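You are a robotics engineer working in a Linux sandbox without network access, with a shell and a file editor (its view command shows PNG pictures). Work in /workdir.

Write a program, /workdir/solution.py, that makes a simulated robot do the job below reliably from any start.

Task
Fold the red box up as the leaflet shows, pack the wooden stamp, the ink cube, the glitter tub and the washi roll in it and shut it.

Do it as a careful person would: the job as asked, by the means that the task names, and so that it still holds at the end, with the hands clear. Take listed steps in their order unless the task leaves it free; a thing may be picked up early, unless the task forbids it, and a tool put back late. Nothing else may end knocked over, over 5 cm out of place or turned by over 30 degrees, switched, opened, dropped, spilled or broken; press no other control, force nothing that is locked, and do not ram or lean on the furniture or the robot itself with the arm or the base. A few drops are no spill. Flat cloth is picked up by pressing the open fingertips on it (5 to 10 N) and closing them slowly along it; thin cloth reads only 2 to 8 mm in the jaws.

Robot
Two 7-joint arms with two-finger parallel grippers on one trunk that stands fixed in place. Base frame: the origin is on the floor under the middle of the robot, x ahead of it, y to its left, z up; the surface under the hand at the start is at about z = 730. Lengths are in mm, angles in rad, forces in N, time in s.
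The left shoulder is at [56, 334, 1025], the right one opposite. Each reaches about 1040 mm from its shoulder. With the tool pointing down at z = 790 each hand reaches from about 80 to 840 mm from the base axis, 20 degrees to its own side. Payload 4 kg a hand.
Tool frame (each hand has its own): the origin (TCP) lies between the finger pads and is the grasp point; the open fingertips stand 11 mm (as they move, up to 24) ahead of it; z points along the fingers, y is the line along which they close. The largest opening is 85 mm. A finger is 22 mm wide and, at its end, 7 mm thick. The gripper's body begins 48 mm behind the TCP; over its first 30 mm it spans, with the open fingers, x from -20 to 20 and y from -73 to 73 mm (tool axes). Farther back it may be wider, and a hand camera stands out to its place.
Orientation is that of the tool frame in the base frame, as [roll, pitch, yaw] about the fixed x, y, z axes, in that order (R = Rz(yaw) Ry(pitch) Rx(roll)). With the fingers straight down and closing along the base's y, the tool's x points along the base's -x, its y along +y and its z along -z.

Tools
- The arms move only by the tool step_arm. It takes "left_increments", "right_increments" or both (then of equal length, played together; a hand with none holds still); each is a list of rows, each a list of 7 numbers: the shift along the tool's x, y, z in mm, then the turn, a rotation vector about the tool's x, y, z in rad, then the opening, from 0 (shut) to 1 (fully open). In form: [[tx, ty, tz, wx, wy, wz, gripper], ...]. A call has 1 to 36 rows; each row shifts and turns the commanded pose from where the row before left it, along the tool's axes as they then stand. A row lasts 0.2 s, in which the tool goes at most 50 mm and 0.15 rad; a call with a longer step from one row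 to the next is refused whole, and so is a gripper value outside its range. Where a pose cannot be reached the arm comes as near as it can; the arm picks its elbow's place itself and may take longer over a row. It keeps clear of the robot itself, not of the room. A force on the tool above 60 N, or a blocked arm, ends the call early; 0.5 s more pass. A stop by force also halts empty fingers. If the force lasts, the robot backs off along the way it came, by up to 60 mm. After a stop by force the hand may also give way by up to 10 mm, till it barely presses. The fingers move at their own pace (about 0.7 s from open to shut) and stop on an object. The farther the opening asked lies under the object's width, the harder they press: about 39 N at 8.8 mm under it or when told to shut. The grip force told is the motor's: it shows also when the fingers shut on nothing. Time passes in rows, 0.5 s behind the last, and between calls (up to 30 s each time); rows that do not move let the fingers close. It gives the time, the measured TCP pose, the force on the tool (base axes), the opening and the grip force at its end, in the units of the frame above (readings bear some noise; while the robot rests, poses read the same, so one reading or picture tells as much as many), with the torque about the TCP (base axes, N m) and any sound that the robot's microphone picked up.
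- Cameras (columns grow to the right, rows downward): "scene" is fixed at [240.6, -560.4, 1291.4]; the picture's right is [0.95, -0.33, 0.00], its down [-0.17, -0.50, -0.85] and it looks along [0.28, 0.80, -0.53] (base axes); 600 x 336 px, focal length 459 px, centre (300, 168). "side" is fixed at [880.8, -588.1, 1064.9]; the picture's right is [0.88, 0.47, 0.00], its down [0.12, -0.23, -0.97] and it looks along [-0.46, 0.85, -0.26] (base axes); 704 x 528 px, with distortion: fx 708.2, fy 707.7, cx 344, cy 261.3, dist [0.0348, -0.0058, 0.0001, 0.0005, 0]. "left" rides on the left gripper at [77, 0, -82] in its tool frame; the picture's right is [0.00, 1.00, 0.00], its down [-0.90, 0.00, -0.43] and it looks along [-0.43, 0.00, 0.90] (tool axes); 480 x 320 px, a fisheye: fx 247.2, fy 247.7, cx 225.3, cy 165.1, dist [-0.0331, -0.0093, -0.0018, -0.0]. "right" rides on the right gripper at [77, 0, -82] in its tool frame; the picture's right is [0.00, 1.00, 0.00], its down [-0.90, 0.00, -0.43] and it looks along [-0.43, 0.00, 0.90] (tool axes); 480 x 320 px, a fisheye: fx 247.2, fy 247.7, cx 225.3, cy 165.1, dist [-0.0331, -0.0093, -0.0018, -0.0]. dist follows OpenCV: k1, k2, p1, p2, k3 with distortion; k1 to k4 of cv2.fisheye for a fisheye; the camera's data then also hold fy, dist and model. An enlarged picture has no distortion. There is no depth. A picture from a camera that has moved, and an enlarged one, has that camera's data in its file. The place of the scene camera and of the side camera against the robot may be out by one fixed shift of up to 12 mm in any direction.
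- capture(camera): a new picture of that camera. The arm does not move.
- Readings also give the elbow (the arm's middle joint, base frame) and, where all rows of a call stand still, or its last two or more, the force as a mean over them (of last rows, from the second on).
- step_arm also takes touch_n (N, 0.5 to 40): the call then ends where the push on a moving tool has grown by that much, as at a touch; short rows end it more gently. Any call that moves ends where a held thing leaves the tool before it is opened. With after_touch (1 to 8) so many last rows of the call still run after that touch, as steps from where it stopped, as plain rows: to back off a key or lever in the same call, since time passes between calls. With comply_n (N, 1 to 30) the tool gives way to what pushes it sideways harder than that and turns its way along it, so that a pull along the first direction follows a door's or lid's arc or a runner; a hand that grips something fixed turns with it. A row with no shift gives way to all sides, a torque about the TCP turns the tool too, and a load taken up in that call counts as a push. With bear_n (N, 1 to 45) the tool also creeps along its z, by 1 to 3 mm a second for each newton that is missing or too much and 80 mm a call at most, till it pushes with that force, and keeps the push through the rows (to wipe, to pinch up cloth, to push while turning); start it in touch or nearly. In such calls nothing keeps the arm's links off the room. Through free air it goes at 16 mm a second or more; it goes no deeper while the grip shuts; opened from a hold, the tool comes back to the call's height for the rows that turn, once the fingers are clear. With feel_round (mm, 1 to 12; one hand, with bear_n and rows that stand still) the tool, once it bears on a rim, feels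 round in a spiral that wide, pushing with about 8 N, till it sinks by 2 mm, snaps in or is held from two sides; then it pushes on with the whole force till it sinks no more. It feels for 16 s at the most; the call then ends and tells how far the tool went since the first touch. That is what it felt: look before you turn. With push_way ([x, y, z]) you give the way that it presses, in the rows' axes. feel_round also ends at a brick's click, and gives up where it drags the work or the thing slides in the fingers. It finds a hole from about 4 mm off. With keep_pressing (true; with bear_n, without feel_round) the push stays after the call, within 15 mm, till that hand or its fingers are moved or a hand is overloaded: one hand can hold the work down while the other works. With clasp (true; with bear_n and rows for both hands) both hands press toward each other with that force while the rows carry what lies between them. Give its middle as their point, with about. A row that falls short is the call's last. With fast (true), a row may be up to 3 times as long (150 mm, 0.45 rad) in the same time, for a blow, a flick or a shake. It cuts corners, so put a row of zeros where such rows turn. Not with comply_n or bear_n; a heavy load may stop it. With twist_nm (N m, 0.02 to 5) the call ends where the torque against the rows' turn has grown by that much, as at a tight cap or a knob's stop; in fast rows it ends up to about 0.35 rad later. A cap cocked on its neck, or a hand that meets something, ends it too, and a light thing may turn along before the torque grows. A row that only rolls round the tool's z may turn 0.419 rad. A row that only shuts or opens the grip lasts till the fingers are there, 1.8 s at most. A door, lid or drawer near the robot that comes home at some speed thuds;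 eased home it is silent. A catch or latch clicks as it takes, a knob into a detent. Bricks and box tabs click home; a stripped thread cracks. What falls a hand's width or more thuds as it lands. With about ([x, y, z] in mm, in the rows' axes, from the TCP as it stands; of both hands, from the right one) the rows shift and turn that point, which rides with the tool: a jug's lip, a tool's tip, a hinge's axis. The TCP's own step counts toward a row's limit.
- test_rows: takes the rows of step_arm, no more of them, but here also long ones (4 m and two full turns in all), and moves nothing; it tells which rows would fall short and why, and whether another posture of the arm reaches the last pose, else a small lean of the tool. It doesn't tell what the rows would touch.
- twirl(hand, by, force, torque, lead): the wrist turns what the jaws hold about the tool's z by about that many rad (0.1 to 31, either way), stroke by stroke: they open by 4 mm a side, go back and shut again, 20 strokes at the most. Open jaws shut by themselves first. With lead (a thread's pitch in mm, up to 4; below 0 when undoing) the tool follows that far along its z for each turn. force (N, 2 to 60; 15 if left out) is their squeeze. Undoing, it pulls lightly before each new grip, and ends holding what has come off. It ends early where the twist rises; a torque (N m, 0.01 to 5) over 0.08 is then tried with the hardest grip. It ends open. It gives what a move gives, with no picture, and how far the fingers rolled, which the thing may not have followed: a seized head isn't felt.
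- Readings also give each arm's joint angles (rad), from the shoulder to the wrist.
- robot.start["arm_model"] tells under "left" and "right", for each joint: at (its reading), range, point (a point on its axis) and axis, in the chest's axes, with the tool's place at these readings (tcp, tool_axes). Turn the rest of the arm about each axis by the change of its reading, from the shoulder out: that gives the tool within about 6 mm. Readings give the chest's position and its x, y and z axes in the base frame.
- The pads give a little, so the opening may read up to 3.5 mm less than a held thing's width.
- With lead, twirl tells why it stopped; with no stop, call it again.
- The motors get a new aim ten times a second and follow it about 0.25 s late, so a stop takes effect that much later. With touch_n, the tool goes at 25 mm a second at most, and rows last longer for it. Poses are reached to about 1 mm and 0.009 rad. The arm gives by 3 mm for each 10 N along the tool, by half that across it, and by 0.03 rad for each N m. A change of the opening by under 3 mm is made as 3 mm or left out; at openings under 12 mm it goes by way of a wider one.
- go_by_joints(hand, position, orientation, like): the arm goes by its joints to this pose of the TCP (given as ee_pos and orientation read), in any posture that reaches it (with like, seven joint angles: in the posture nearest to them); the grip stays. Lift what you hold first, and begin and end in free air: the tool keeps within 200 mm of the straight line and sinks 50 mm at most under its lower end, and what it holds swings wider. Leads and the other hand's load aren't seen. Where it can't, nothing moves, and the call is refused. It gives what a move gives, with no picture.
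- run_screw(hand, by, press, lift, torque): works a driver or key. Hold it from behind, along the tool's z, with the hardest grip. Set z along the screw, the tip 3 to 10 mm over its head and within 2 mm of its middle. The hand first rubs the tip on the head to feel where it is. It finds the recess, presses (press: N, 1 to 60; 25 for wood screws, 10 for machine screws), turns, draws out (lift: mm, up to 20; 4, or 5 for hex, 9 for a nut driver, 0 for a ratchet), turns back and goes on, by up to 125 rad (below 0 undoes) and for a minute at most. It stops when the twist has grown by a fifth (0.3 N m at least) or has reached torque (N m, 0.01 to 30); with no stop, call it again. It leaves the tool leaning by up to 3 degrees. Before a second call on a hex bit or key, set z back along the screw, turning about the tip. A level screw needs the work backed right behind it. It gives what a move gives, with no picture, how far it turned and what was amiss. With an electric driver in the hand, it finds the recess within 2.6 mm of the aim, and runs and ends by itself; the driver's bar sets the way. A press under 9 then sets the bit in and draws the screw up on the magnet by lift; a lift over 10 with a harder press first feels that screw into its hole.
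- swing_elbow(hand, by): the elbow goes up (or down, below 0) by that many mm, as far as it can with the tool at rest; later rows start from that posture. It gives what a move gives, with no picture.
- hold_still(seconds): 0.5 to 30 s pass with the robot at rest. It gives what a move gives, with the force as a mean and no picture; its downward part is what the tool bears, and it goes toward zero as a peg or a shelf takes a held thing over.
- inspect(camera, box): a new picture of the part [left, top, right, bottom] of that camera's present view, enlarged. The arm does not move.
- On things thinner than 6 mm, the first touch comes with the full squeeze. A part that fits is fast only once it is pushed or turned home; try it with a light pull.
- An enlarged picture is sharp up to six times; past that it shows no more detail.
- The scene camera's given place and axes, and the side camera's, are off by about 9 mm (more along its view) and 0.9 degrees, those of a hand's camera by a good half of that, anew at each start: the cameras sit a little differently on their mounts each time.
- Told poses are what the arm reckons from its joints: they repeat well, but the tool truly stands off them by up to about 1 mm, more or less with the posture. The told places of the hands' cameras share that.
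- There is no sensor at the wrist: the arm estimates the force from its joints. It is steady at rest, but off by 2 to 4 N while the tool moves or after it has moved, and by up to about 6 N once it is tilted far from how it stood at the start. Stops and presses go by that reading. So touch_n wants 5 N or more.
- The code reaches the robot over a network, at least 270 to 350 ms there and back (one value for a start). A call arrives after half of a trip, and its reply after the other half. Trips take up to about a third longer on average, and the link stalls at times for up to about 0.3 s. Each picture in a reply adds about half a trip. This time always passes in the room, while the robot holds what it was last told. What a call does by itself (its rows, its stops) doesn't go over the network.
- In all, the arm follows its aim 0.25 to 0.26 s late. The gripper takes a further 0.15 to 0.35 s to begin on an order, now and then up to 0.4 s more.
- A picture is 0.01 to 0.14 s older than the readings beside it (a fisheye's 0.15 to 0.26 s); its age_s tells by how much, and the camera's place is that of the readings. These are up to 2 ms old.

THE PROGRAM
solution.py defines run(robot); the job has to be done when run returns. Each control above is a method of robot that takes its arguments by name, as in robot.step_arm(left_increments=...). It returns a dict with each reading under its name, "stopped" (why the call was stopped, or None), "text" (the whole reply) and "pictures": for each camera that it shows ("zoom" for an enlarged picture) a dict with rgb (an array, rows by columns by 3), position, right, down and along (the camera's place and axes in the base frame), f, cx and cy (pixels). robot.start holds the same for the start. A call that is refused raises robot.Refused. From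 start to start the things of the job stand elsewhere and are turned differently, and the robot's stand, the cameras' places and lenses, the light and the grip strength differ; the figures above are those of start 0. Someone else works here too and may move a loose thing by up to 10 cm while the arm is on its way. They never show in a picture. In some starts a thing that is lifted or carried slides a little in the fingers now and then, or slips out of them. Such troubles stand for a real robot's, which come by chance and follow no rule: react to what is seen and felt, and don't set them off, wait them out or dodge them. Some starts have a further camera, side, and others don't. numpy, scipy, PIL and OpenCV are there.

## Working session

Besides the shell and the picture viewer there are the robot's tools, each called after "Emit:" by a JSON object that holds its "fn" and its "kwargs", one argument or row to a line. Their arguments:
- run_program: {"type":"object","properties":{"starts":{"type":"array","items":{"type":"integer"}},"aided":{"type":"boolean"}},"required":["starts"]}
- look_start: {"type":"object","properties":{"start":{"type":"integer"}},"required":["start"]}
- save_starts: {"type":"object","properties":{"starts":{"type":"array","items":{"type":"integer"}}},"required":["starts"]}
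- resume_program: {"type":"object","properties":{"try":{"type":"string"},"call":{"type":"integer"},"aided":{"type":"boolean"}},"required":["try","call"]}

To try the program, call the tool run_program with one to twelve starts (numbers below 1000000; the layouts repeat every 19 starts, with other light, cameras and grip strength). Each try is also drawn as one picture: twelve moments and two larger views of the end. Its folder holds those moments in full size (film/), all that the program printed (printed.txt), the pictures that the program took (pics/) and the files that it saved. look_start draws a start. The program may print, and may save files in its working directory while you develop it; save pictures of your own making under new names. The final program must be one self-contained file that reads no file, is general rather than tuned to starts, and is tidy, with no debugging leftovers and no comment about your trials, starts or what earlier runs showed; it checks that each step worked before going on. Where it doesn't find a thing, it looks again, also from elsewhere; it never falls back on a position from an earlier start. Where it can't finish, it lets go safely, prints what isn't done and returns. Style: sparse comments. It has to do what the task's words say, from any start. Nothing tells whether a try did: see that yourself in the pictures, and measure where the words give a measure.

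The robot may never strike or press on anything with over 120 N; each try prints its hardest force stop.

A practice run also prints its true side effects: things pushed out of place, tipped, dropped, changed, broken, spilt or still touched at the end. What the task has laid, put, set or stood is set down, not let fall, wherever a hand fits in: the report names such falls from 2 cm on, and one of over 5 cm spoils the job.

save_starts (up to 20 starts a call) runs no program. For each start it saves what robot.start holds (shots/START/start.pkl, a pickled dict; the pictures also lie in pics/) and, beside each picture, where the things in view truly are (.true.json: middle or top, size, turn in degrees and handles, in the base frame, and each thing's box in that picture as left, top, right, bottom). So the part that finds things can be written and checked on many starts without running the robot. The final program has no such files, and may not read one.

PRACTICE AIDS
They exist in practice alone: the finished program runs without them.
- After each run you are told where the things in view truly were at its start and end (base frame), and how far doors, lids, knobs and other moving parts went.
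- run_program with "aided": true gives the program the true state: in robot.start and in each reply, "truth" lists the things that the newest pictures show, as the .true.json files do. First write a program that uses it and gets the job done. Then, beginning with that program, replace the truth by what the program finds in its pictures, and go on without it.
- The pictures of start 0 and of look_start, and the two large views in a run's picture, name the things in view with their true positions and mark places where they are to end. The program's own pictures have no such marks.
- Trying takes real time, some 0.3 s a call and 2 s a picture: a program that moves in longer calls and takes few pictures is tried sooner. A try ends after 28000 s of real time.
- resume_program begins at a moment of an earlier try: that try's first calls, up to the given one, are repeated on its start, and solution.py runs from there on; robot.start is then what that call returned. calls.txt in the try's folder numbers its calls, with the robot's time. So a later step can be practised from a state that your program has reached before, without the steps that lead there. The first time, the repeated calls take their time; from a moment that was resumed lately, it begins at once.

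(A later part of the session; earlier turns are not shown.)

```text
truly, at the start (base frame, mm): red box middle [452.0, 47.0, 731.0], turned -146.0 degrees; wooden stamp middle [612.0, 58.0, 743.0], turned 60.0 degrees; red box inside top [453.0, 46.0, 733.0], turned -146.0 degrees; ink cube middle [654.0, 192.0, 739.0], turned 163.0 degrees; glitter tub middle [700.0, 11.0, 741.0], turned -144.0 degrees; washi roll middle [578.0, 351.0, 740.0], turned -107.0 degrees; red box right back ear middle [418.0, -90.0, 731.0], turned to 0.0 degrees (shut 90.0, open 0.0); red box right lid wing middle [479.0, -163.0, 731.0], turned to 0.0 degrees (shut 90.0, open 0.0); red box back wall middle [506.0, -32.0, 731.0], turned to 0.0 degrees (shut 90.0, open 0.0); red box lid middle [556.0, -107.0, 731.0], turned to -0.0 degrees (shut 90.0, open 0.0); red box right side middle [365.0, -12.0, 731.0], turned to 0.0 degrees (shut 90.0, open 0.0); red box left front ear middle [485.0, 187.0, 731.0], turned to 0.0 degrees (shut 90.0, open 0.0); red box lid flap middle [604.0, -178.0, 731.0], turned to -0.0 degrees (shut 90.0, open 0.0); red box inner wall middle [368.0, 172.0, 732.0], turned to -0.0 degrees (shut 90.0, open 0.0); red box left lid wing middle [637.0, -56.0, 731.0], turned to 0.0 degrees (shut 90.0, open 0.0); red box wall top middle [384.0, 150.0, 732.0], turned to -0.0 degrees (shut 90.0, open 0.0)
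truly, at the end (base frame, mm): red box middle [491.0, -44.0, 731.0], turned 179.0 degrees; wooden stamp middle [523.0, -76.0, 743.0], turned 90.0 degrees; red box inside top [491.0, -45.0, 733.0], turned 179.0 degrees; ink cube middle [457.0, -17.0, 742.0], turned 179.0 degrees; glitter tub middle [456.0, -76.0, 744.0], turned -58.0 degrees; washi roll middle [524.0, -17.0, 743.0], turned -65.0 degrees; red box wall top middle [492.0, 25.0, 779.0], turned to 92.8 degrees (shut 90.0, open 0.0); red box left back ear middle [545.0, -113.0, 756.0], turned to 89.4 degrees (shut 90.0, open 0.0); red box back wall middle [490.0, -116.0, 756.0], turned to 87.4 degrees (shut 90.0, open 0.0); red box front wall middle [492.0, 28.0, 756.0], turned to 89.4 degrees (shut 90.0, open 0.0); red box inner wall middle [492.0, 21.0, 756.0], turned to 86.4 degrees (shut 90.0, open 0.0); red box lid flap middle [492.0, 17.0, 758.0], turned to 86.1 degrees (shut 90.0, open 0.0); red box right front ear middle [439.0, 26.0, 756.0], turned to 89.6 degrees (shut 90.0, open 0.0); red box left front ear middle [544.0, 24.0, 756.0], turned to 89.6 degrees (shut 90.0, open 0.0); red box lid middle [491.0, -51.0, 778.0], turned to 93.6 degrees (shut 90.0, open 0.0); red box right back ear middle [435.0, -111.0, 756.0], turned to 89.4 degrees (shut 90.0, open 0.0)
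truly, parts that move: red box right back ear turns from 90 (shut) to 0 (open) degrees: 0 at the start, -25.7 to 153 on the way, 89.4 at the end; red box right lid wing turns from 90 (shut) to 0 (open) degrees: 0 at the start, 0 to 151.4 on the way, 90.2 at the end; red box back wall turns from 90 (shut) to 0 (open) degrees: 0 at the start, -0.6 to 90.7 on the way, 87.4 at the end; red box lid turns from 90 (shut) to 0 (open) degrees: -0 at the start, -0 to 93.6 on the way, 93.6 at the end; red box right side turns from 90 (shut) to 0 (open) degrees: 0 at the start, 0 to 145.3 on the way, 89.7 at the end; red box left front ear turns from 90 (shut) to 0 (open) degrees: 0 at the start, -25.8 to 146.5 on the way, 89.6 at the end; red box lid flap turns from 90 (shut) to 0 (open) degrees: -0 at the start, -0 to 125.8 on the way, 86.1 at the end; red box inner wall turns from 90 (shut) to 0 (open) degrees: -0 at the start, -0 to 126.4 on the way, 86.4 at the end
The box is folded, packed and shut.

start 104: the program ran to its end; ended at 1126 s after 473 calls; force stops 0; side effects: none; picture: runs/063_start104/film.png
truly, at the start (base frame, mm): red box middle [400.0, -18.0, 732.0], turned 26.0 degrees; wooden stamp middle [634.0, -118.0, 740.0], turned -117.0 degrees; red box inside top [400.0, -17.0, 733.0], turned 26.0 degrees; ink cube middle [662.0, 179.0, 739.0], turned -138.0 degrees; glitter tub middle [553.0, 283.0, 741.0], turned -158.0 degrees; washi roll middle [507.0, 183.0, 740.0], turned 65.0 degrees; red box right lid wing middle [404.0, 194.0, 731.0], turned to 0.0 degrees (shut 90.0, open 0.0); red box wall top middle [454.0, -129.0, 732.0], turned to 0.0 degrees (shut 90.0, open 0.0); red box front wall middle [442.0, -104.0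, 732.0], turned to -0.0 degrees (shut 90.0, open 0.0); red box inner wall middle [465.0, -153.0, 732.0], turned to 0.0 degrees (shut 90.0, open 0.0); red box left front ear middle [348.0, -152.0, 732.0], turned to -0.0 degrees (shut 90.0, open 0.0); red box right front ear middle [538.0, -60.0, 732.0], turned to -0.0 degrees (shut 90.0, open 0.0); red box right back ear middle [454.0, 113.0, 732.0], turned to -0.0 degrees (shut 90.0, open 0.0); red box left side middle [305.0, -64.0, 732.0], turned to -0.0 degrees (shut 90.0, open 0.0); red box lid flap middle [282.0, 227.0, 731.0], turned to -0.0 degrees (shut 90.0, open 0.0); red box right side middle [495.0, 28.0, 732.0], turned to -0.0 degrees (shut 90.0, open 0.0)
truly, at the end (base frame, mm): red box middle [475.0, -48.0, 731.0], turned 177.0 degrees; wooden stamp middle [442.0, -78.0, 743.0], turned 177.0 degrees; red box inside top [475.0, -50.0, 733.0], turned 177.0 degrees; ink cube middle [506.0, -81.0, 742.0], turned -93.0 degrees; glitter tub middle [509.0, -23.0, 744.0], turned -110.0 degrees; washi roll middle [443.0, -18.0, 743.0], turned 127.0 degrees; red box wall top middle [479.0, 20.0, 780.0], turned to 90.4 degrees (shut 90.0, open 0.0); red box left back ear middle [526.0, -119.0, 756.0], turned to 89.4 degrees (shut 90.0, open 0.0); red box back wall middle [471.0, -120.0, 756.0], turned to 87.9 degrees (shut 90.0, open 0.0); red box front wall middle [479.0, 24.0, 756.0], turned to 89.4 degrees (shut 90.0, open 0.0); red box inner wall middle [479.0, 17.0, 756.0], turned to 88.7 degrees (shut 90.0, open 0.0); red box lid flap middle [479.0, 12.0, 757.0], turned to 86.4 degrees (shut 90.0, open 0.0); red box right front ear middle [427.0, 23.0, 756.0], turned to 89.6 degrees (shut 90.0, open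 0.0); red box left front ear middle [531.0, 17.0, 756.0], turned to 89.6 degrees (shut 90.0, open 0.0); red box lid middle [475.0, -55.0, 778.0], turned to 93.4 degrees (shut 90.0, open 0.0); red box right back ear middle [417.0, -113.0, 756.0], turned to 89.4 degrees (shut 90.0, open 0.0)
truly, parts that move: red box right lid wing turns from 90 (shut) to 0 (open) degrees: 0 at the start, 0 to 151.9 on the way, 90.4 at the end; red box wall top turns from 90 (shut) to 0 (open) degrees: 0 at the start, -0.1 to 92 on the way, 90.4 at the end; red box front wall turns from 90 (shut) to 0 (open) degrees: -0 at the start, -0 to 90.6 on the way, 89.4 at the end; red box inner wall turns from 90 (shut) to 0 (open) degrees: 0 at the start, 0 to 127 on the way, 88.7 at the end; red box left front ear turns from 90 (shut) to 0 (open) degrees: -0 at the start, -27.9 to 146.9 on the way, 89.6 at the end; red box right front ear turns from 90 (shut) to 0 (open) degrees: -0 at the start, -31.5 to 149.8 on the way, 89.6 at the end; red box right back ear turns from 90 (shut) to 0 (open) degrees: -0 at the start, -31.5 to 152.2 on the way, 89.4 at the end; red box left side turns from 90 (shut) to 0 (open) degrees: -0 at the start, -0 to 146.1 on the way, 89.4 at the end
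The box is folded, packed and shut.

start 105: the program ran to its end; ended at 1033 s after 438 calls; force stops 0; side effects: none; picture: runs/063_start105/film.png
truly, at the start (base frame, mm): red box middle [444.0, 190.0, 731.0], turned 154.0 degrees; wooden stamp middle [635.0, 19.0, 740.0], turned 39.0 degrees; red box inside top [443.0, 188.0, 733.0], turned 154.0 degrees; ink cube middle [643.0, 190.0, 739.0], turned 10.0 degrees; glitter tub middle [647.0, 335.0, 741.0], turned -128.0 degrees; washi roll middle [556.0, 383.0, 740.0], turned -101.0 degrees; red box lid middle [363.0, 22.0, 731.0], turned to -0.0 degrees (shut 90.0, open 0.0); red box back wall middle [402.0, 104.0, 731.0], turned to -0.0 degrees (shut 90.0, open 0.0); red box left lid wing middle [447.0, -22.0, 731.0], turned to 0.0 degrees (shut 90.0, open 0.0); red box lid flap middle [325.0, -55.0, 731.0], turned to 0.0 degrees (shut 90.0, open 0.0); red box right front ear middle [392.0, 324.0, 731.0], turned to -0.0 degrees (shut 90.0, open 0.0); red box right lid wing middle [276.0, 61.0, 731.0], turned to 0.0 degrees (shut 90.0, open 0.0); red box left back ear middle [497.0, 58.0, 731.0], turned to 0.0 degrees (shut 90.0, open 0.0); red box right back ear middle [308.0, 150.0, 731.0], turned to 0.0 degrees (shut 90.0, open 0.0); red box inner wall middle [509.0, 325.0, 731.0], turned to 0.0 degrees (shut 90.0, open 0.0); red box right side middle [349.0, 236.0, 731.0], turned to -0.0 degrees (shut 90.0, open 0.0)
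truly, at the end (base frame, mm): red box middle [468.0, -47.0, 731.0], turned 179.0 degrees; wooden stamp middle [427.0, -70.0, 743.0], turned -1.0 degrees; red box inside top [468.0, -49.0, 733.0], turned 179.0 degrees; ink cube middle [502.0, -79.0, 742.0], turned -91.0 degrees; glitter tub middle [436.0, -22.0, 744.0], turned -84.0 degrees; washi roll middle [501.0, -19.0, 743.0], turned -63.0 degrees; red box wall top middle [470.0, 21.0, 779.0], turned to 91.2 degrees (shut 90.0, open 0.0); red box left back ear middle [521.0, -117.0, 756.0], turned to 89.4 degrees (shut 90.0, open 0.0); red box back wall middle [467.0, -120.0, 756.0], turned to 87.4 degrees (shut 90.0, open 0.0); red box front wall middle [470.0, 25.0, 756.0], turned to 89.4 degrees (shut 90.0, open 0.0); red box inner wall middle [470.0, 18.0, 756.0], turned to 87.9 degrees (shut 90.0, open 0.0); red box lid flap middle [470.0, 13.0, 757.0], turned to 86.1 degrees (shut 90.0, open 0.0); red box left front ear middle [523.0, 20.0, 756.0], turned to 89.6 degrees (shut 90.0, open 0.0); red box right front ear middle [418.0, 23.0, 756.0], turned to 89.6 degrees (shut 90.0, open 0.0); red box lid middle [468.0, -54.0, 778.0], turned to 93.6 degrees (shut 90.0, open 0.0); red box right back ear middle [412.0, -114.0, 756.0], turned to 89.4 degrees (shut 90.0, open 0.0)
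truly, parts that move: red box lid turns from 90 (shut) to 0 (open) degrees: -0 at the start, -0 to 93.6 on the way, 93.6 at the end; red box back wall turns from 90 (shut) to 0 (open) degrees: -0 at the start, -0.5 to 90.7 on the way, 87.4 at the end; red box left lid wing turns from 90 (shut) to 0 (open) degrees: 0 at the start, 0 to 155.2 on the way, 92.1 at the end; red box lid flap turns from 90 (shut) to 0 (open) degrees: 0 at the start, 0 to 126.5 on the way, 86.1 at the end; red box right front ear turns from 90 (shut) to 0 (open) degrees: -0 at the start, -27.8 to 147.7 on the way, 89.6 at the end; red box right lid wing turns from 90 (shut) to 0 (open) degrees: 0 at the start, 0 to 149.9 on the way, 89.3 at the end; red box left back ear turns from 90 (shut) to 0 (open) degrees: 0 at the start, -26.5 to 152.8 on the way, 89.4 at the end; red box right back ear turns from 90 (shut) to 0 (open) degrees: 0 at the start, -27.7 to 150.4 on the way, 89.4 at the end
The box is folded, packed and shut.

start 106: the program ran to its end; ended at 1097 s after 450 calls; force stops 0; side effects: none; picture: runs/063_start106/film.png
truly, at the start (base frame, mm): red box middle [487.0, 1.0, 731.0], turned -149.0 degrees; wooden stamp middle [621.0, -169.0, 743.0], turned -174.0 degrees; red box inside top [488.0, 0.0, 733.0], turned -149.0 degrees; ink cube middle [694.0, 205.0, 739.0], turned -29.0 degrees; glitter tub middle [579.0, 205.0, 741.0], turned -166.0 degrees; washi roll middle [609.0, 276.0, 740.0], turned 50.0 degrees; red box back wall middle [536.0, -81.0, 731.0], turned to -0.0 degrees (shut 90.0, open 0.0); red box lid middle [583.0, -159.0, 731.0], turned to 0.0 degrees (shut 90.0, open 0.0); red box right back ear middle [446.0, -135.0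, 731.0], turned to 0.0 degrees (shut 90.0, open 0.0); red box right lid wing middle [503.0, -210.0, 731.0], turned to 0.0 degrees (shut 90.0, open 0.0); red box left back ear middle [627.0, -26.0, 731.0], turned to 0.0 degrees (shut 90.0, open 0.0); red box left lid wing middle [666.0, -112.0, 731.0], turned to 0.0 degrees (shut 90.0, open 0.0); red box right side middle [397.0, -53.0, 731.0], turned to -0.0 degrees (shut 90.0, open 0.0); red box lid flap middle [627.0, -232.0, 731.0], turned to 0.0 degrees (shut 90.0, open 0.0); red box left side middle [578.0, 56.0, 731.0], turned to 0.0 degrees (shut 90.0, open 0.0); red box left front ear middle [527.0, 139.0, 731.0], turned to -0.0 degrees (shut 90.0, open 0.0)
truly, at the end (base frame, mm): red box middle [516.0, -45.0, 731.0], turned 179.0 degrees; wooden stamp middle [482.0, -73.0, 743.0], turned 178.0 degrees; red box inside top [516.0, -46.0, 733.0], turned 179.0 degrees; ink cube middle [485.0, -16.0, 742.0], turned -92.0 degrees; glitter tub middle [549.0, -77.0, 744.0], turned -107.0 degrees; washi roll middle [550.0, -18.0, 743.0], turned 99.0 degrees; red box wall top middle [517.0, 24.0, 780.0], turned to 89.2 degrees (shut 90.0, open 0.0); red box left back ear middle [569.0, -114.0, 756.0], turned to 89.4 degrees (shut 90.0, open 0.0); red box back wall middle [514.0, -117.0, 756.0], turned to 87.4 degrees (shut 90.0, open 0.0); red box front wall middle [517.0, 27.0, 756.0], turned to 89.4 degrees (shut 90.0, open 0.0); red box inner wall middle [517.0, 20.0, 756.0], turned to 89.9 degrees (shut 90.0, open 0.0); red box lid flap middle [517.0, 16.0, 758.0], turned to 86.2 degrees (shut 90.0, open 0.0); red box left front ear middle [570.0, 23.0, 756.0], turned to 89.6 degrees (shut 90.0, open 0.0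); red box right front ear middle [465.0, 25.0, 756.0], turned to 89.6 degrees (shut 90.0, open 0.0); red box lid middle [515.0, -52.0, 778.0], turned to 93.5 degrees (shut 90.0, open 0.0); red box right back ear middle [459.0, -112.0, 756.0], turned to 89.4 degrees (shut 90.0, open 0.0)
truly, parts that move: red box back wall turns from 90 (shut) to 0 (open) degrees: -0 at the start, -0.8 to 90.5 on the way, 87.4 at the end; red box lid turns from 90 (shut) to 0 (open) degrees: 0 at the start, 0 to 93.5 on the way, 93.5 at the end; red box right back ear turns from 90 (shut) to 0 (open) degrees: 0 at the start, -27.2 to 151.3 on the way, 89.4 at the end; red box right lid wing turns from 90 (shut) to 0 (open) degrees: 0 at the start, 0 to 151.9 on the way, 90.4 at the end; red box left back ear turns from 90 (shut) to 0 (open) degrees: 0 at the start, -25.4 to 150.7 on the way, 89.4 at the end; red box left lid wing turns from 90 (shut) to 0 (open) degrees: 0 at the start, 0 to 154.3 on the way, 91.6 at the end; red box right side turns from 90 (shut) to 0 (open) degrees: -0 at the start, -0 to 145.9 on the way, 89.3 at the end; red box lid flap turns from 90 (shut) to 0 (open) degrees: 0 at the start, -0.4 to 125.8 on the way, 86.2 at the end
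The box is folded, packed and shut.

start 107: the program ran to its end; ended at 1031 s after 439 calls; force stops 0; side effects: none; picture: runs/063_start107/film.png
truly, at the start (base frame, mm): red box middle [405.0, 77.0, 732.0], turned -169.0 degrees; wooden stamp middle [599.0, -55.0, 740.0], turned 16.0 degrees; red box inside top [405.0, 76.0, 733.0], turned -169.0 degrees; ink cube middle [657.0, 175.0, 739.0], turned 79.0 degrees; glitter tub middle [626.0, 253.0, 741.0], turned 40.0 degrees; washi roll middle [629.0, 62.0, 740.0], turned -57.0 degrees; red box left front ear middle [490.0, 193.0, 732.0], turned to -0.0 degrees (shut 90.0, open 0.0); red box lid middle [439.0, -106.0, 731.0], turned to 0.1 degrees (shut 90.0, open 0.0); red box lid flap middle [455.0, -190.0, 731.0], turned to -0.0 degrees (shut 90.0, open 0.0); red box left lid wing middle [533.0, -91.0, 731.0], turned to 0.0 degrees (shut 90.0, open 0.0); red box back wall middle [423.0, -17.0, 732.0], turned to -0.1 degrees (shut 90.0, open 0.0); red box right lid wing middle [346.0, -126.0, 731.0], turned to 0.0 degrees (shut 90.0, open 0.0); red box inner wall middle [377.0, 225.0, 732.0], turned to 0.0 degrees (shut 90.0, open 0.0); red box left back ear middle [526.0, 3.0, 732.0], turned to -0.0 degrees (shut 90.0, open 0.0); red box right back ear middle [319.0, -36.0, 732.0], turned to -0.0 degrees (shut 90.0, open 0.0); red box wall top middle [382.0, 198.0, 732.0], turned to 0.0 degrees (shut 90.0, open 0.0)
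truly, at the end (base frame, mm): red box middle [475.0, -48.0, 731.0], turned -179.0 degrees; wooden stamp middle [443.0, -78.0, 743.0], turned -90.0 degrees; red box inside top [475.0, -50.0, 733.0], turned -179.0 degrees; ink cube middle [440.0, -22.0, 742.0], turned -179.0 degrees; glitter tub middle [505.0, -22.0, 744.0], turned 94.0 degrees; washi roll middle [507.0, -78.0, 743.0], turned 16.0 degrees; red box wall top middle [474.0, 21.0, 779.0], turned to 92.2 degrees (shut 90.0, open 0.0); red box left back ear middle [530.0, -116.0, 756.0], turned to 89.4 degrees (shut 90.0, open 0.0); red box back wall middle [476.0, -121.0, 756.0], turned to 87.4 degrees (shut 90.0, open 0.0); red box front wall middle [474.0, 24.0, 756.0], turned to 89.4 degrees (shut 90.0, open 0.0); red box inner wall middle [474.0, 17.0, 756.0], turned to 86.9 degrees (shut 90.0, open 0.0); red box lid flap middle [474.0, 12.0, 758.0], turned to 86.1 degrees (shut 90.0, open 0.0); red box right front ear middle [422.0, 20.0, 756.0], turned to 89.6 degrees (shut 90.0, open 0.0); red box left front ear middle [526.0, 21.0, 756.0], turned to 89.6 degrees (shut 90.0, open 0.0); red box lid middle [475.0, -55.0, 778.0], turned to 93.6 degrees (shut 90.0, open 0.0); red box right back ear middle [421.0, -117.0, 756.0], turned to 89.4 degrees (shut 90.0, open 0.0)
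truly, parts that move: red box left front ear turns from 90 (shut) to 0 (open) degrees: -0 at the start, -27.9 to 146.9 on the way, 89.6 at the end; red box lid turns from 90 (shut) to 0 (open) degrees: 0.1 at the start, 0 to 93.6 on the way, 93.6 at the end; red box lid flap turns from 90 (shut) to 0 (open) degrees: -0 at the start, -0 to 127.1 on the way, 86.1 at the end; red box left lid wing turns from 90 (shut) to 0 (open) degrees: 0 at the start, 0 to 153.4 on the way, 91.1 at the end; red box back wall turns from 90 (shut) to 0 (open) degrees: -0.1 at the start, -0.9 to 90.5 on the way, 87.4 at the end; red box right lid wing turns from 90 (shut) to 0 (open) degrees: 0 at the start, 0 to 151.5 on the way, 90.2 at the end; red box inner wall turns from 90 (shut) to 0 (open) degrees: 0 at the start, 0 to 128 on the way, 86.9 at the end; red box left back ear turns from 90 (shut) to 0 (open) degrees: -0 at the start, -27.9 to 150.1 on the way, 89.4 at the end
The box is folded, packed and shut.

start 108: the program ran to its end; ended at 918 s after 386 calls; force stops 0; side effects: none; picture: runs/063_start108/film.png
truly, at the start (base frame, mm): red box middle [481.0, 5.0, 731.0], turned 174.0 degrees; wooden stamp middle [637.0, -191.0, 740.0], turned -99.0 degrees; red box inside top [481.0, 3.0, 733.0], turned 174.0 degrees; ink cube middle [667.0, 17.0, 739.0], turned 121.0 degrees; glitter tub middle [490.0, 349.0, 741.0], turned 154.0 degrees; washi roll middle [577.0, 228.0, 740.0], turned 91.0 degrees; red box lid middle [461.0, -180.0, 731.0], turned to -0.0 degrees (shut 90.0, open 0.0); red box left lid wing middle [555.0, -194.0, 731.0], turned to 0.0 degrees (shut 90.0, open 0.0); red box lid flap middle [452.0, -266.0, 731.0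], turned to 0.0 degrees (shut 90.0, open 0.0); red box back wall middle [471.0, -90.0, 731.0], turned to -0.0 degrees (shut 90.0, open 0.0); red box left back ear middle [576.0, -101.0, 731.0], turned to 0.0 degrees (shut 90.0, open 0.0); red box inner wall middle [498.0, 154.0, 731.0], turned to 0.0 degrees (shut 90.0, open 0.0); red box right lid wing middle [366.0, -173.0, 731.0], turned to 0.0 degrees (shut 90.0, open 0.0); red box wall top middle [495.0, 127.0, 731.0], turned to -0.0 degrees (shut 90.0, open 0.0); red box right back ear middle [366.0, -78.0, 731.0], turned to 0.0 degrees (shut 90.0, open 0.0); red box front wall middle [492.0, 100.0, 731.0], turned to -0.0 degrees (shut 90.0, open 0.0)
truly, at the end (base frame, mm): red box middle [491.0, -50.0, 731.0], turned -180.0 degrees; wooden stamp middle [457.0, -82.0, 743.0], turned 179.0 degrees; red box inside top [491.0, -52.0, 733.0], turned -180.0 degrees; ink cube middle [525.0, -83.0, 742.0], turned 179.0 degrees; glitter tub middle [524.0, -28.0, 744.0], turned -164.0 degrees; washi roll middle [458.0, -24.0, 743.0], turned 148.0 degrees; red box wall top middle [490.0, 18.0, 779.0], turned to 91.3 degrees (shut 90.0, open 0.0); red box left back ear middle [546.0, -118.0, 756.0], turned to 89.4 degrees (shut 90.0, open 0.0); red box back wall middle [491.0, -123.0, 756.0], turned to 87.4 degrees (shut 90.0, open 0.0); red box front wall middle [490.0, 22.0, 756.0], turned to 89.4 degrees (shut 90.0, open 0.0); red box inner wall middle [490.0, 15.0, 756.0], turned to 87.8 degrees (shut 90.0, open 0.0); red box lid flap middle [490.0, 10.0, 758.0], turned to 86.2 degrees (shut 90.0, open 0.0); red box left front ear middle [543.0, 19.0, 756.0], turned to 89.6 degrees (shut 90.0, open 0.0); red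 box right front ear middle [438.0, 18.0, 756.0], turned to 89.6 degrees (shut 90.0, open 0.0); red box lid middle [491.0, -57.0, 778.0], turned to 93.4 degrees (shut 90.0, open 0.0); red box right back ear middle [437.0, -119.0, 756.0], turned to 89.4 degrees (shut 90.0, open 0.0)
truly, parts that move: red box lid turns from 90 (shut) to 0 (open) degrees: -0 at the start, -0 to 93.4 on the way, 93.4 at the end; red box left lid wing turns from 90 (shut) to 0 (open) degrees: 0 at the start, 0 to 155 on the way, 92.1 at the end; red box lid flap turns from 90 (shut) to 0 (open) degrees: 0 at the start, 0 to 125.4 on the way, 86.2 at the end; red box back wall turns from 90 (shut) to 0 (open) degrees: -0 at the start, -0.6 to 91 on the way, 87.4 at the end; red box left back ear turns from 90 (shut) to 0 (open) degrees: 0 at the start, -26.5 to 149.4 on the way, 89.4 at the end; red box inner wall turns from 90 (shut) to 0 (open) degrees: 0 at the start, 0 to 127.8 on the way, 87.8 at the end; red box right lid wing turns from 90 (shut) to 0 (open) degrees: 0 at the start, 0 to 153 on the way, 91 at the end; red box wall top turns from 90 (shut) to 0 (open) degrees: -0 at the start, -0 to 92.9 on the way, 91.3 at the end
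The box is folded, packed and shut.

start 109: the program ran to its end; ended at 1116 s after 457 calls; force stops 0; side effects: none; picture: runs/063_start109/film.png
truly, at the start (base frame, mm): red box middle [360.0, 112.0, 732.0], turned -21.0 degrees; wooden stamp middle [591.0, -1.0, 740.0], turned -62.0 degrees; red box inside top [361.0, 113.0, 733.0], turned -21.0 degrees; ink cube middle [513.0, -111.0, 739.0], turned -60.0 degrees; glitter tub middle [646.0, 260.0, 741.0], turned 133.0 degrees; washi roll middle [615.0, 164.0, 740.0], turned -27.0 degrees; red box right front ear middle [424.0, -17.0, 732.0], turned to -0.0 degrees (shut 90.0, open 0.0); red box lid flap middle [458.0, 366.0, 731.0], turned to -0.0 degrees (shut 90.0, open 0.0); red box lid middle [427.0, 286.0, 731.0], turned to 0.1 degrees (shut 90.0, open 0.0); red box right lid wing middle [517.0, 254.0, 731.0], turned to 0.0 degrees (shut 90.0, open 0.0); red box right side middle [459.0, 74.0, 732.0], turned to -0.0 degrees (shut 90.0, open 0.0); red box inner wall middle [306.0, -29.0, 732.0], turned to 0.0 degrees (shut 90.0, open 0.0); red box wall top middle [316.0, -3.0, 732.0], turned to 0.0 degrees (shut 90.0, open 0.0); red box left lid wing middle [339.0, 322.0, 731.0], turned to 0.0 degrees (shut 90.0, open 0.0); red box front wall middle [326.0, 22.0, 732.0], turned to -0.0 degrees (shut 90.0, open 0.0); red box back wall middle [395.0, 201.0, 732.0], turned to -0.1 degrees (shut 90.0, open 0.0)
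truly, at the end (base frame, mm): red box middle [478.0, -46.0, 731.0], turned 180.0 degrees; wooden stamp middle [444.0, -80.0, 743.0], turned 179.0 degrees; red box inside top [478.0, -48.0, 733.0], turned 180.0 degrees; ink cube middle [511.0, -77.0, 742.0], turned 0.0 degrees; glitter tub middle [511.0, -21.0, 744.0], turned -175.0 degrees; washi roll middle [445.0, -19.0, 743.0], turned 35.0 degrees; red box wall top middle [478.0, 23.0, 780.0], turned to 89.9 degrees (shut 90.0, open 0.0); red box left back ear middle [532.0, -115.0, 756.0], turned to 89.4 degrees (shut 90.0, open 0.0); red box back wall middle [477.0, -119.0, 756.0], turned to 87.4 degrees (shut 90.0, open 0.0); red box front wall middle [478.0, 26.0, 756.0], turned to 89.4 degrees (shut 90.0, open 0.0); red box lid flap middle [478.0, 14.0, 759.0], turned to 86.7 degrees (shut 90.0, open 0.0); red box inner wall middle [478.0, 19.0, 756.0], turned to 89.2 degrees (shut 90.0, open 0.0); red box left front ear middle [531.0, 22.0, 756.0], turned to 89.6 degrees (shut 90.0, open 0.0); red box right front ear middle [426.0, 23.0, 756.0], turned to 89.6 degrees (shut 90.0, open 0.0); red box lid middle [478.0, -53.0, 779.0], turned to 93.0 degrees (shut 90.0, open 0.0); red box right back ear middle [422.0, -114.0, 756.0], turned to 89.4 degrees (shut 90.0, open 0.0)
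truly, parts that move: red box right front ear turns from 90 (shut) to 0 (open) degrees: -0 at the start, -26.7 to 148.9 on the way, 89.6 at the end; red box lid flap turns from 90 (shut) to 0 (open) degrees: -0 at the start, -0 to 125.2 on the way, 86.7 at the end; red box lid turns from 90 (shut) to 0 (open) degrees: 0.1 at the start, -0 to 93.4 on the way, 93 at the end; red box right lid wing turns from 90 (shut) to 0 (open) degrees: 0 at the start, 0 to 151 on the way, 89.8 at the end; red box right side turns from 90 (shut) to 0 (open) degrees: -0 at the start, -0 to 145.7 on the way, 89.4 at the end; red box inner wall turns from 90 (shut) to 0 (open) degrees: 0 at the start, 0 to 128.3 on the way, 89.2 at the end; red box wall top turns from 90 (shut) to 0 (open) degrees: 0 at the start, -0.1 to 91.8 on the way, 89.9 at the end; red box left lid wing turns from 90 (shut) to 0 (open) degrees: 0 at the start, 0 to 154.9 on the way, 91.9 at the end
The box is folded, packed and shut.

start 110: the program ran to its end; ended at 934 s after 385 calls; force stops 0; side effects: none; picture: runs/063_start110/film.png
truly, at the start (base frame, mm): red box middle [435.0, 199.0, 731.0], turned -176.0 degrees; wooden stamp middle [641.0, 85.0, 740.0], turned -121.0 degrees; red box inside top [435.0, 197.0, 733.0], turned -176.0 degrees; ink cube middle [635.0, 160.0, 739.0], turned 44.0 degrees; glitter tub middle [504.0, 353.0, 744.0], turned -161.0 degrees; washi roll middle [591.0, 356.0, 740.0], turned 162.0 degrees; red box right lid wing middle [354.0, 3.0, 731.0], turned to 0.0 degrees (shut 90.0, open 0.0); red box lid middle [448.0, 13.0, 731.0], turned to 0.0 degrees (shut 90.0, open 0.0); red box lid flap middle [454.0, -73.0, 731.0], turned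 to 0.0 degrees (shut 90.0, open 0.0); red box inner wall middle [424.0, 349.0, 731.0], turned to 0.0 degrees (shut 90.0, open 0.0); red box right back ear middle [337.0, 96.0, 731.0], turned to 0.0 degrees (shut 90.0, open 0.0); red box wall top middle [426.0, 322.0, 731.0], turned to 0.0 degrees (shut 90.0, open 0.0); red box back wall middle [442.0, 103.0, 731.0], turned to 0.0 degrees (shut 90.0, open 0.0); red box front wall middle [428.0, 294.0, 731.0], turned to -0.0 degrees (shut 90.0, open 0.0); red box right front ear middle [323.0, 289.0, 732.0], turned to -0.0 degrees (shut 90.0, open 0.0); red box left lid wing middle [543.0, 17.0, 731.0], turned to 0.0 degrees (shut 90.0, open 0.0)
truly, at the end (base frame, mm): red box middle [476.0, -57.0, 731.0], turned 178.0 degrees; wooden stamp middle [442.0, -89.0, 743.0], turned -93.0 degrees; red box inside top [476.0, -59.0, 733.0], turned 178.0 degrees; ink cube middle [509.0, -92.0, 742.0], turned 88.0 degrees; glitter tub middle [445.0, -31.0, 744.0], turned -120.0 degrees; washi roll middle [511.0, -33.0, 743.0], turned -157.0 degrees; red box wall top middle [479.0, 11.0, 780.0], turned to 90.0 degrees (shut 90.0, open 0.0); red box left back ear middle [528.0, -128.0, 756.0], turned to 89.4 degrees (shut 90.0, open 0.0); red box back wall middle [473.0, -130.0, 756.0], turned to 87.4 degrees (shut 90.0, open 0.0); red box front wall middle [479.0, 14.0, 756.0], turned to 89.4 degrees (shut 90.0, open 0.0); red box inner wall middle [479.0, 7.0, 756.0], turned to 89.1 degrees (shut 90.0, open 0.0); red box lid flap middle [479.0, 3.0, 757.0], turned to 86.1 degrees (shut 90.0, open 0.0); red box left front ear middle [532.0, 9.0, 756.0], turned to 89.6 degrees (shut 90.0, open 0.0); red box right front ear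 middle [427.0, 13.0, 756.0], turned to 89.6 degrees (shut 90.0, open 0.0); red box lid middle [476.0, -64.0, 778.0], turned to 93.6 degrees (shut 90.0, open 0.0); red box right back ear middle [419.0, -123.0, 756.0], turned to 89.4 degrees (shut 90.0, open 0.0)
truly, parts that move: red box right lid wing turns from 90 (shut) to 0 (open) degrees: 0 at the start, 0 to 150.2 on the way, 89.5 at the end; red box lid turns from 90 (shut) to 0 (open) degrees: 0 at the start, 0 to 93.6 on the way, 93.6 at the end; red box lid flap turns from 90 (shut) to 0 (open) degrees: 0 at the start, 0 to 127.7 on the way, 86.1 at the end; red box inner wall turns from 90 (shut) to 0 (open) degrees: 0 at the start, 0 to 127.5 on the way, 89.1 at the end; red box right back ear turns from 90 (shut) to 0 (open) degrees: 0 at the start, -27.4 to 152.5 on the way, 89.4 at the end; red box wall top turns from 90 (shut) to 0 (open) degrees: 0 at the start, -0.1 to 91.7 on the way, 90 at the end; red box back wall turns from 90 (shut) to 0 (open) degrees: 0 at the start, -0.5 to 90.5 on the way, 87.4 at the end; red box front wall turns from 90 (shut) to 0 (open) degrees: -0 at the start, -0 to 90.6 on the way, 89.4 at the end
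The box is folded, packed and shut.

start 111: the program ran to its end; ended at 955 s after 417 calls; force stops 0; side effects: none; picture: runs/063_start111/film.png
truly, at the start (base frame, mm): red box middle [404.0, -9.0, 732.0], turned -148.0 degrees; wooden stamp middle [660.0, -216.0, 740.0], turned 91.0 degrees; red box inside top [405.0, -10.0, 733.0], turned -148.0 degrees; ink cube middle [570.0, 104.0, 739.0], turned -55.0 degrees; glitter tub middle [454.0, 322.0, 741.0], turned 67.0 degrees; washi roll middle [649.0, -29.0, 740.0], turned 97.0 degrees; red box back wall middle [454.0, -90.0, 732.0], turned to -0.1 degrees (shut 90.0, open 0.0); red box lid middle [502.0, -167.0, 731.0], turned to 0.1 degrees (shut 90.0, open 0.0); red box right back ear middle [364.0, -145.0, 732.0], turned to -0.0 degrees (shut 90.0, open 0.0); red box right lid wing middle [422.0, -220.0, 731.0], turned to 0.0 degrees (shut 90.0, open 0.0); red box left front ear middle [442.0, 129.0, 732.0], turned to -0.0 degrees (shut 90.0, open 0.0); red box left back ear middle [544.0, -35.0, 732.0], turned to -0.0 degrees (shut 90.0, open 0.0); red box right side middle [314.0, -65.0, 732.0], turned to -0.0 degrees (shut 90.0, open 0.0); red box left lid wing middle [584.0, -120.0, 731.0], turned to 0.0 degrees (shut 90.0, open 0.0); red box inner wall middle [325.0, 119.0, 732.0], turned to 0.0 degrees (shut 90.0, open 0.0); red box wall top middle [339.0, 96.0, 732.0], turned to 0.0 degrees (shut 90.0, open 0.0)
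truly, at the end (base frame, mm): red box middle [481.0, -44.0, 731.0], turned -179.0 degrees; wooden stamp middle [450.0, -81.0, 743.0], turned 91.0 degrees; red box inside top [481.0, -46.0, 733.0], turned -179.0 degrees; ink cube middle [449.0, -17.0, 742.0], turned 1.0 degrees; glitter tub middle [514.0, -18.0, 744.0], turned 115.0 degrees; washi roll middle [516.0, -76.0, 743.0], turned 174.0 degrees; red box wall top middle [480.0, 24.0, 779.0], turned to 91.3 degrees (shut 90.0, open 0.0); red box left back ear middle [538.0, -111.0, 756.0], turned to 89.4 degrees (shut 90.0, open 0.0); red box back wall middle [483.0, -117.0, 756.0], turned to 87.5 degrees (shut 90.0, open 0.0); red box front wall middle [480.0, 28.0, 756.0], turned to 89.4 degrees (shut 90.0, open 0.0); red box inner wall middle [480.0, 21.0, 756.0], turned to 87.9 degrees (shut 90.0, open 0.0); red box lid flap middle [480.0, 16.0, 757.0], turned to 85.7 degrees (shut 90.0, open 0.0); red box right front ear middle [427.0, 23.0, 756.0], turned to 89.6 degrees (shut 90.0, open 0.0); red box left front ear middle [532.0, 25.0, 756.0], turned to 89.6 degrees (shut 90.0, open 0.0); red box lid middle [482.0, -51.0, 778.0], turned to 93.9 degrees (shut 90.0, open 0.0); red box right back ear middle [428.0, -114.0, 756.0], turned to 89.4 degrees (shut 90.0, open 0.0)
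truly, parts that move: red box back wall turns from 90 (shut) to 0 (open) degrees: -0.1 at the start, -0.2 to 90.7 on the way, 87.5 at the end; red box lid turns from 90 (shut) to 0 (open) degrees: 0.1 at the start, 0 to 93.9 on the way, 93.9 at the end; red box right back ear turns from 90 (shut) to 0 (open) degrees: -0 at the start, -26.7 to 152.7 on the way, 89.4 at the end; red box right lid wing turns from 90 (shut) to 0 (open) degrees: 0 at the start, 0 to 151.3 on the way, 90.1 at the end; red box left front ear turns from 90 (shut) to 0 (open) degrees: -0 at the start, -26.7 to 149.3 on the way, 89.6 at the end; red box left back ear turns from 90 (shut) to 0 (open) degrees: -0 at the start, -26.7 to 149.9 on the way, 89.4 at the end; red box right side turns from 90 (shut) to 0 (open) degrees: -0 at the start, -0 to 145.7 on the way, 89.5 at the end; red box left lid wing turns from 90 (shut) to 0 (open) degrees: 0 at the start, 0 to 156.5 on the way, 92.9 at the end
The box is folded, packed and shut.
```

```bash
cd /workdir && cp solution.py old/final_063.py && tail -14 runs/063_start100/calls.txt; ls runs/063_start100 runs/063_start100/pics | head -20; cat runs/063_start100/printed.txt; grep -n "swing(\|station(" src/*.py
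```

```text
187 487.3 s step_arm
188 488.9 s step_arm
189 489.2 s capture
190 489.7 s capture
191 491.6 s step_arm
192 494.2 s step_arm
193 499.0 s hold_still
194 500.6 s step_arm
195 502.2 s step_arm
196 503.8 s step_arm
197 505.7 s step_arm
198 506.9 s step_arm
199 508.4 s step_arm
200 509.6 s step_arm
runs/063_start100:
calls.txt
film
film.png
pics
printed.txt
solution.py

runs/063_start100/pics:
000_left.json
000_left.png
000_right.json
000_right.png
000_scene.json
000_scene.png
000_side.json
000_side.png
001_left.json
001_left.png
002_right.json
Stopped: it found no way there; nothing moved. Not done: folding the back wall; folding the lid's wings and flap; packing the four things; shutting the lid
src/a_rig.py:219:    def swing(self, hand, tip, turn, posture):
src/a_rig.py:227:    def station(self, hand, tip, twist):
src/a_rig.py:230:        self.swing(hand, tip, upright(heading(hand, tip, twist)), posture)
src/c_job.py:128:            self.rig.station(hand, tip, 20)
src/c_job.py:134:            rig.station(h, vec(530, 40 + SIDE[h] * 210 + shift, TABLE + height), twist)
src/c_job.py:194:        rig.station(hand, start + UP * 200, twist)
src/c_job.py:335:        rig.station(hand, spot + UP * 200, twist_of(hand, spot, bearing))
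src/c_job.py:370:                rig.station(h, self.box.at(0, 55 - SIDE[h] * 145, 200), twists[h == BACK])
src/c_job.py:372:        rig.swing(FRONT, self.box.at(-60, -100, 180), self.box.tool(AWAY), POSTURES['far'])
src/c_job.py:373:        rig.swing(BACK, self.box.at(80, 120, 180), self.box.tool(TOWARD), POSTURES['near'])
src/c_job.py:556:        rig.swing(FRONT, *fork(-175, 130, 45)[:2], POSTURES['fork'])
src/c_job.py:601:        rig.swing(BACK, box.at(0, 140, 150), box.tool(AWAY, 0, 20), POSTURES['lid'])
src/c_job.py:602:        rig.swing(FRONT, box.at(0, -95, 150), turn, POSTURES['middle'])
src/c_job.py:669:        rig.swing(BACK, self.box.at(0, 330, 220), self.box.tool(AWAY), POSTURES['lid'])
src/c_job.py:670:        rig.swing(FRONT, self.box.at(0, -78, 160), self.box.tool(ACROSS, 0, -8), POSTURES['brace'])
```

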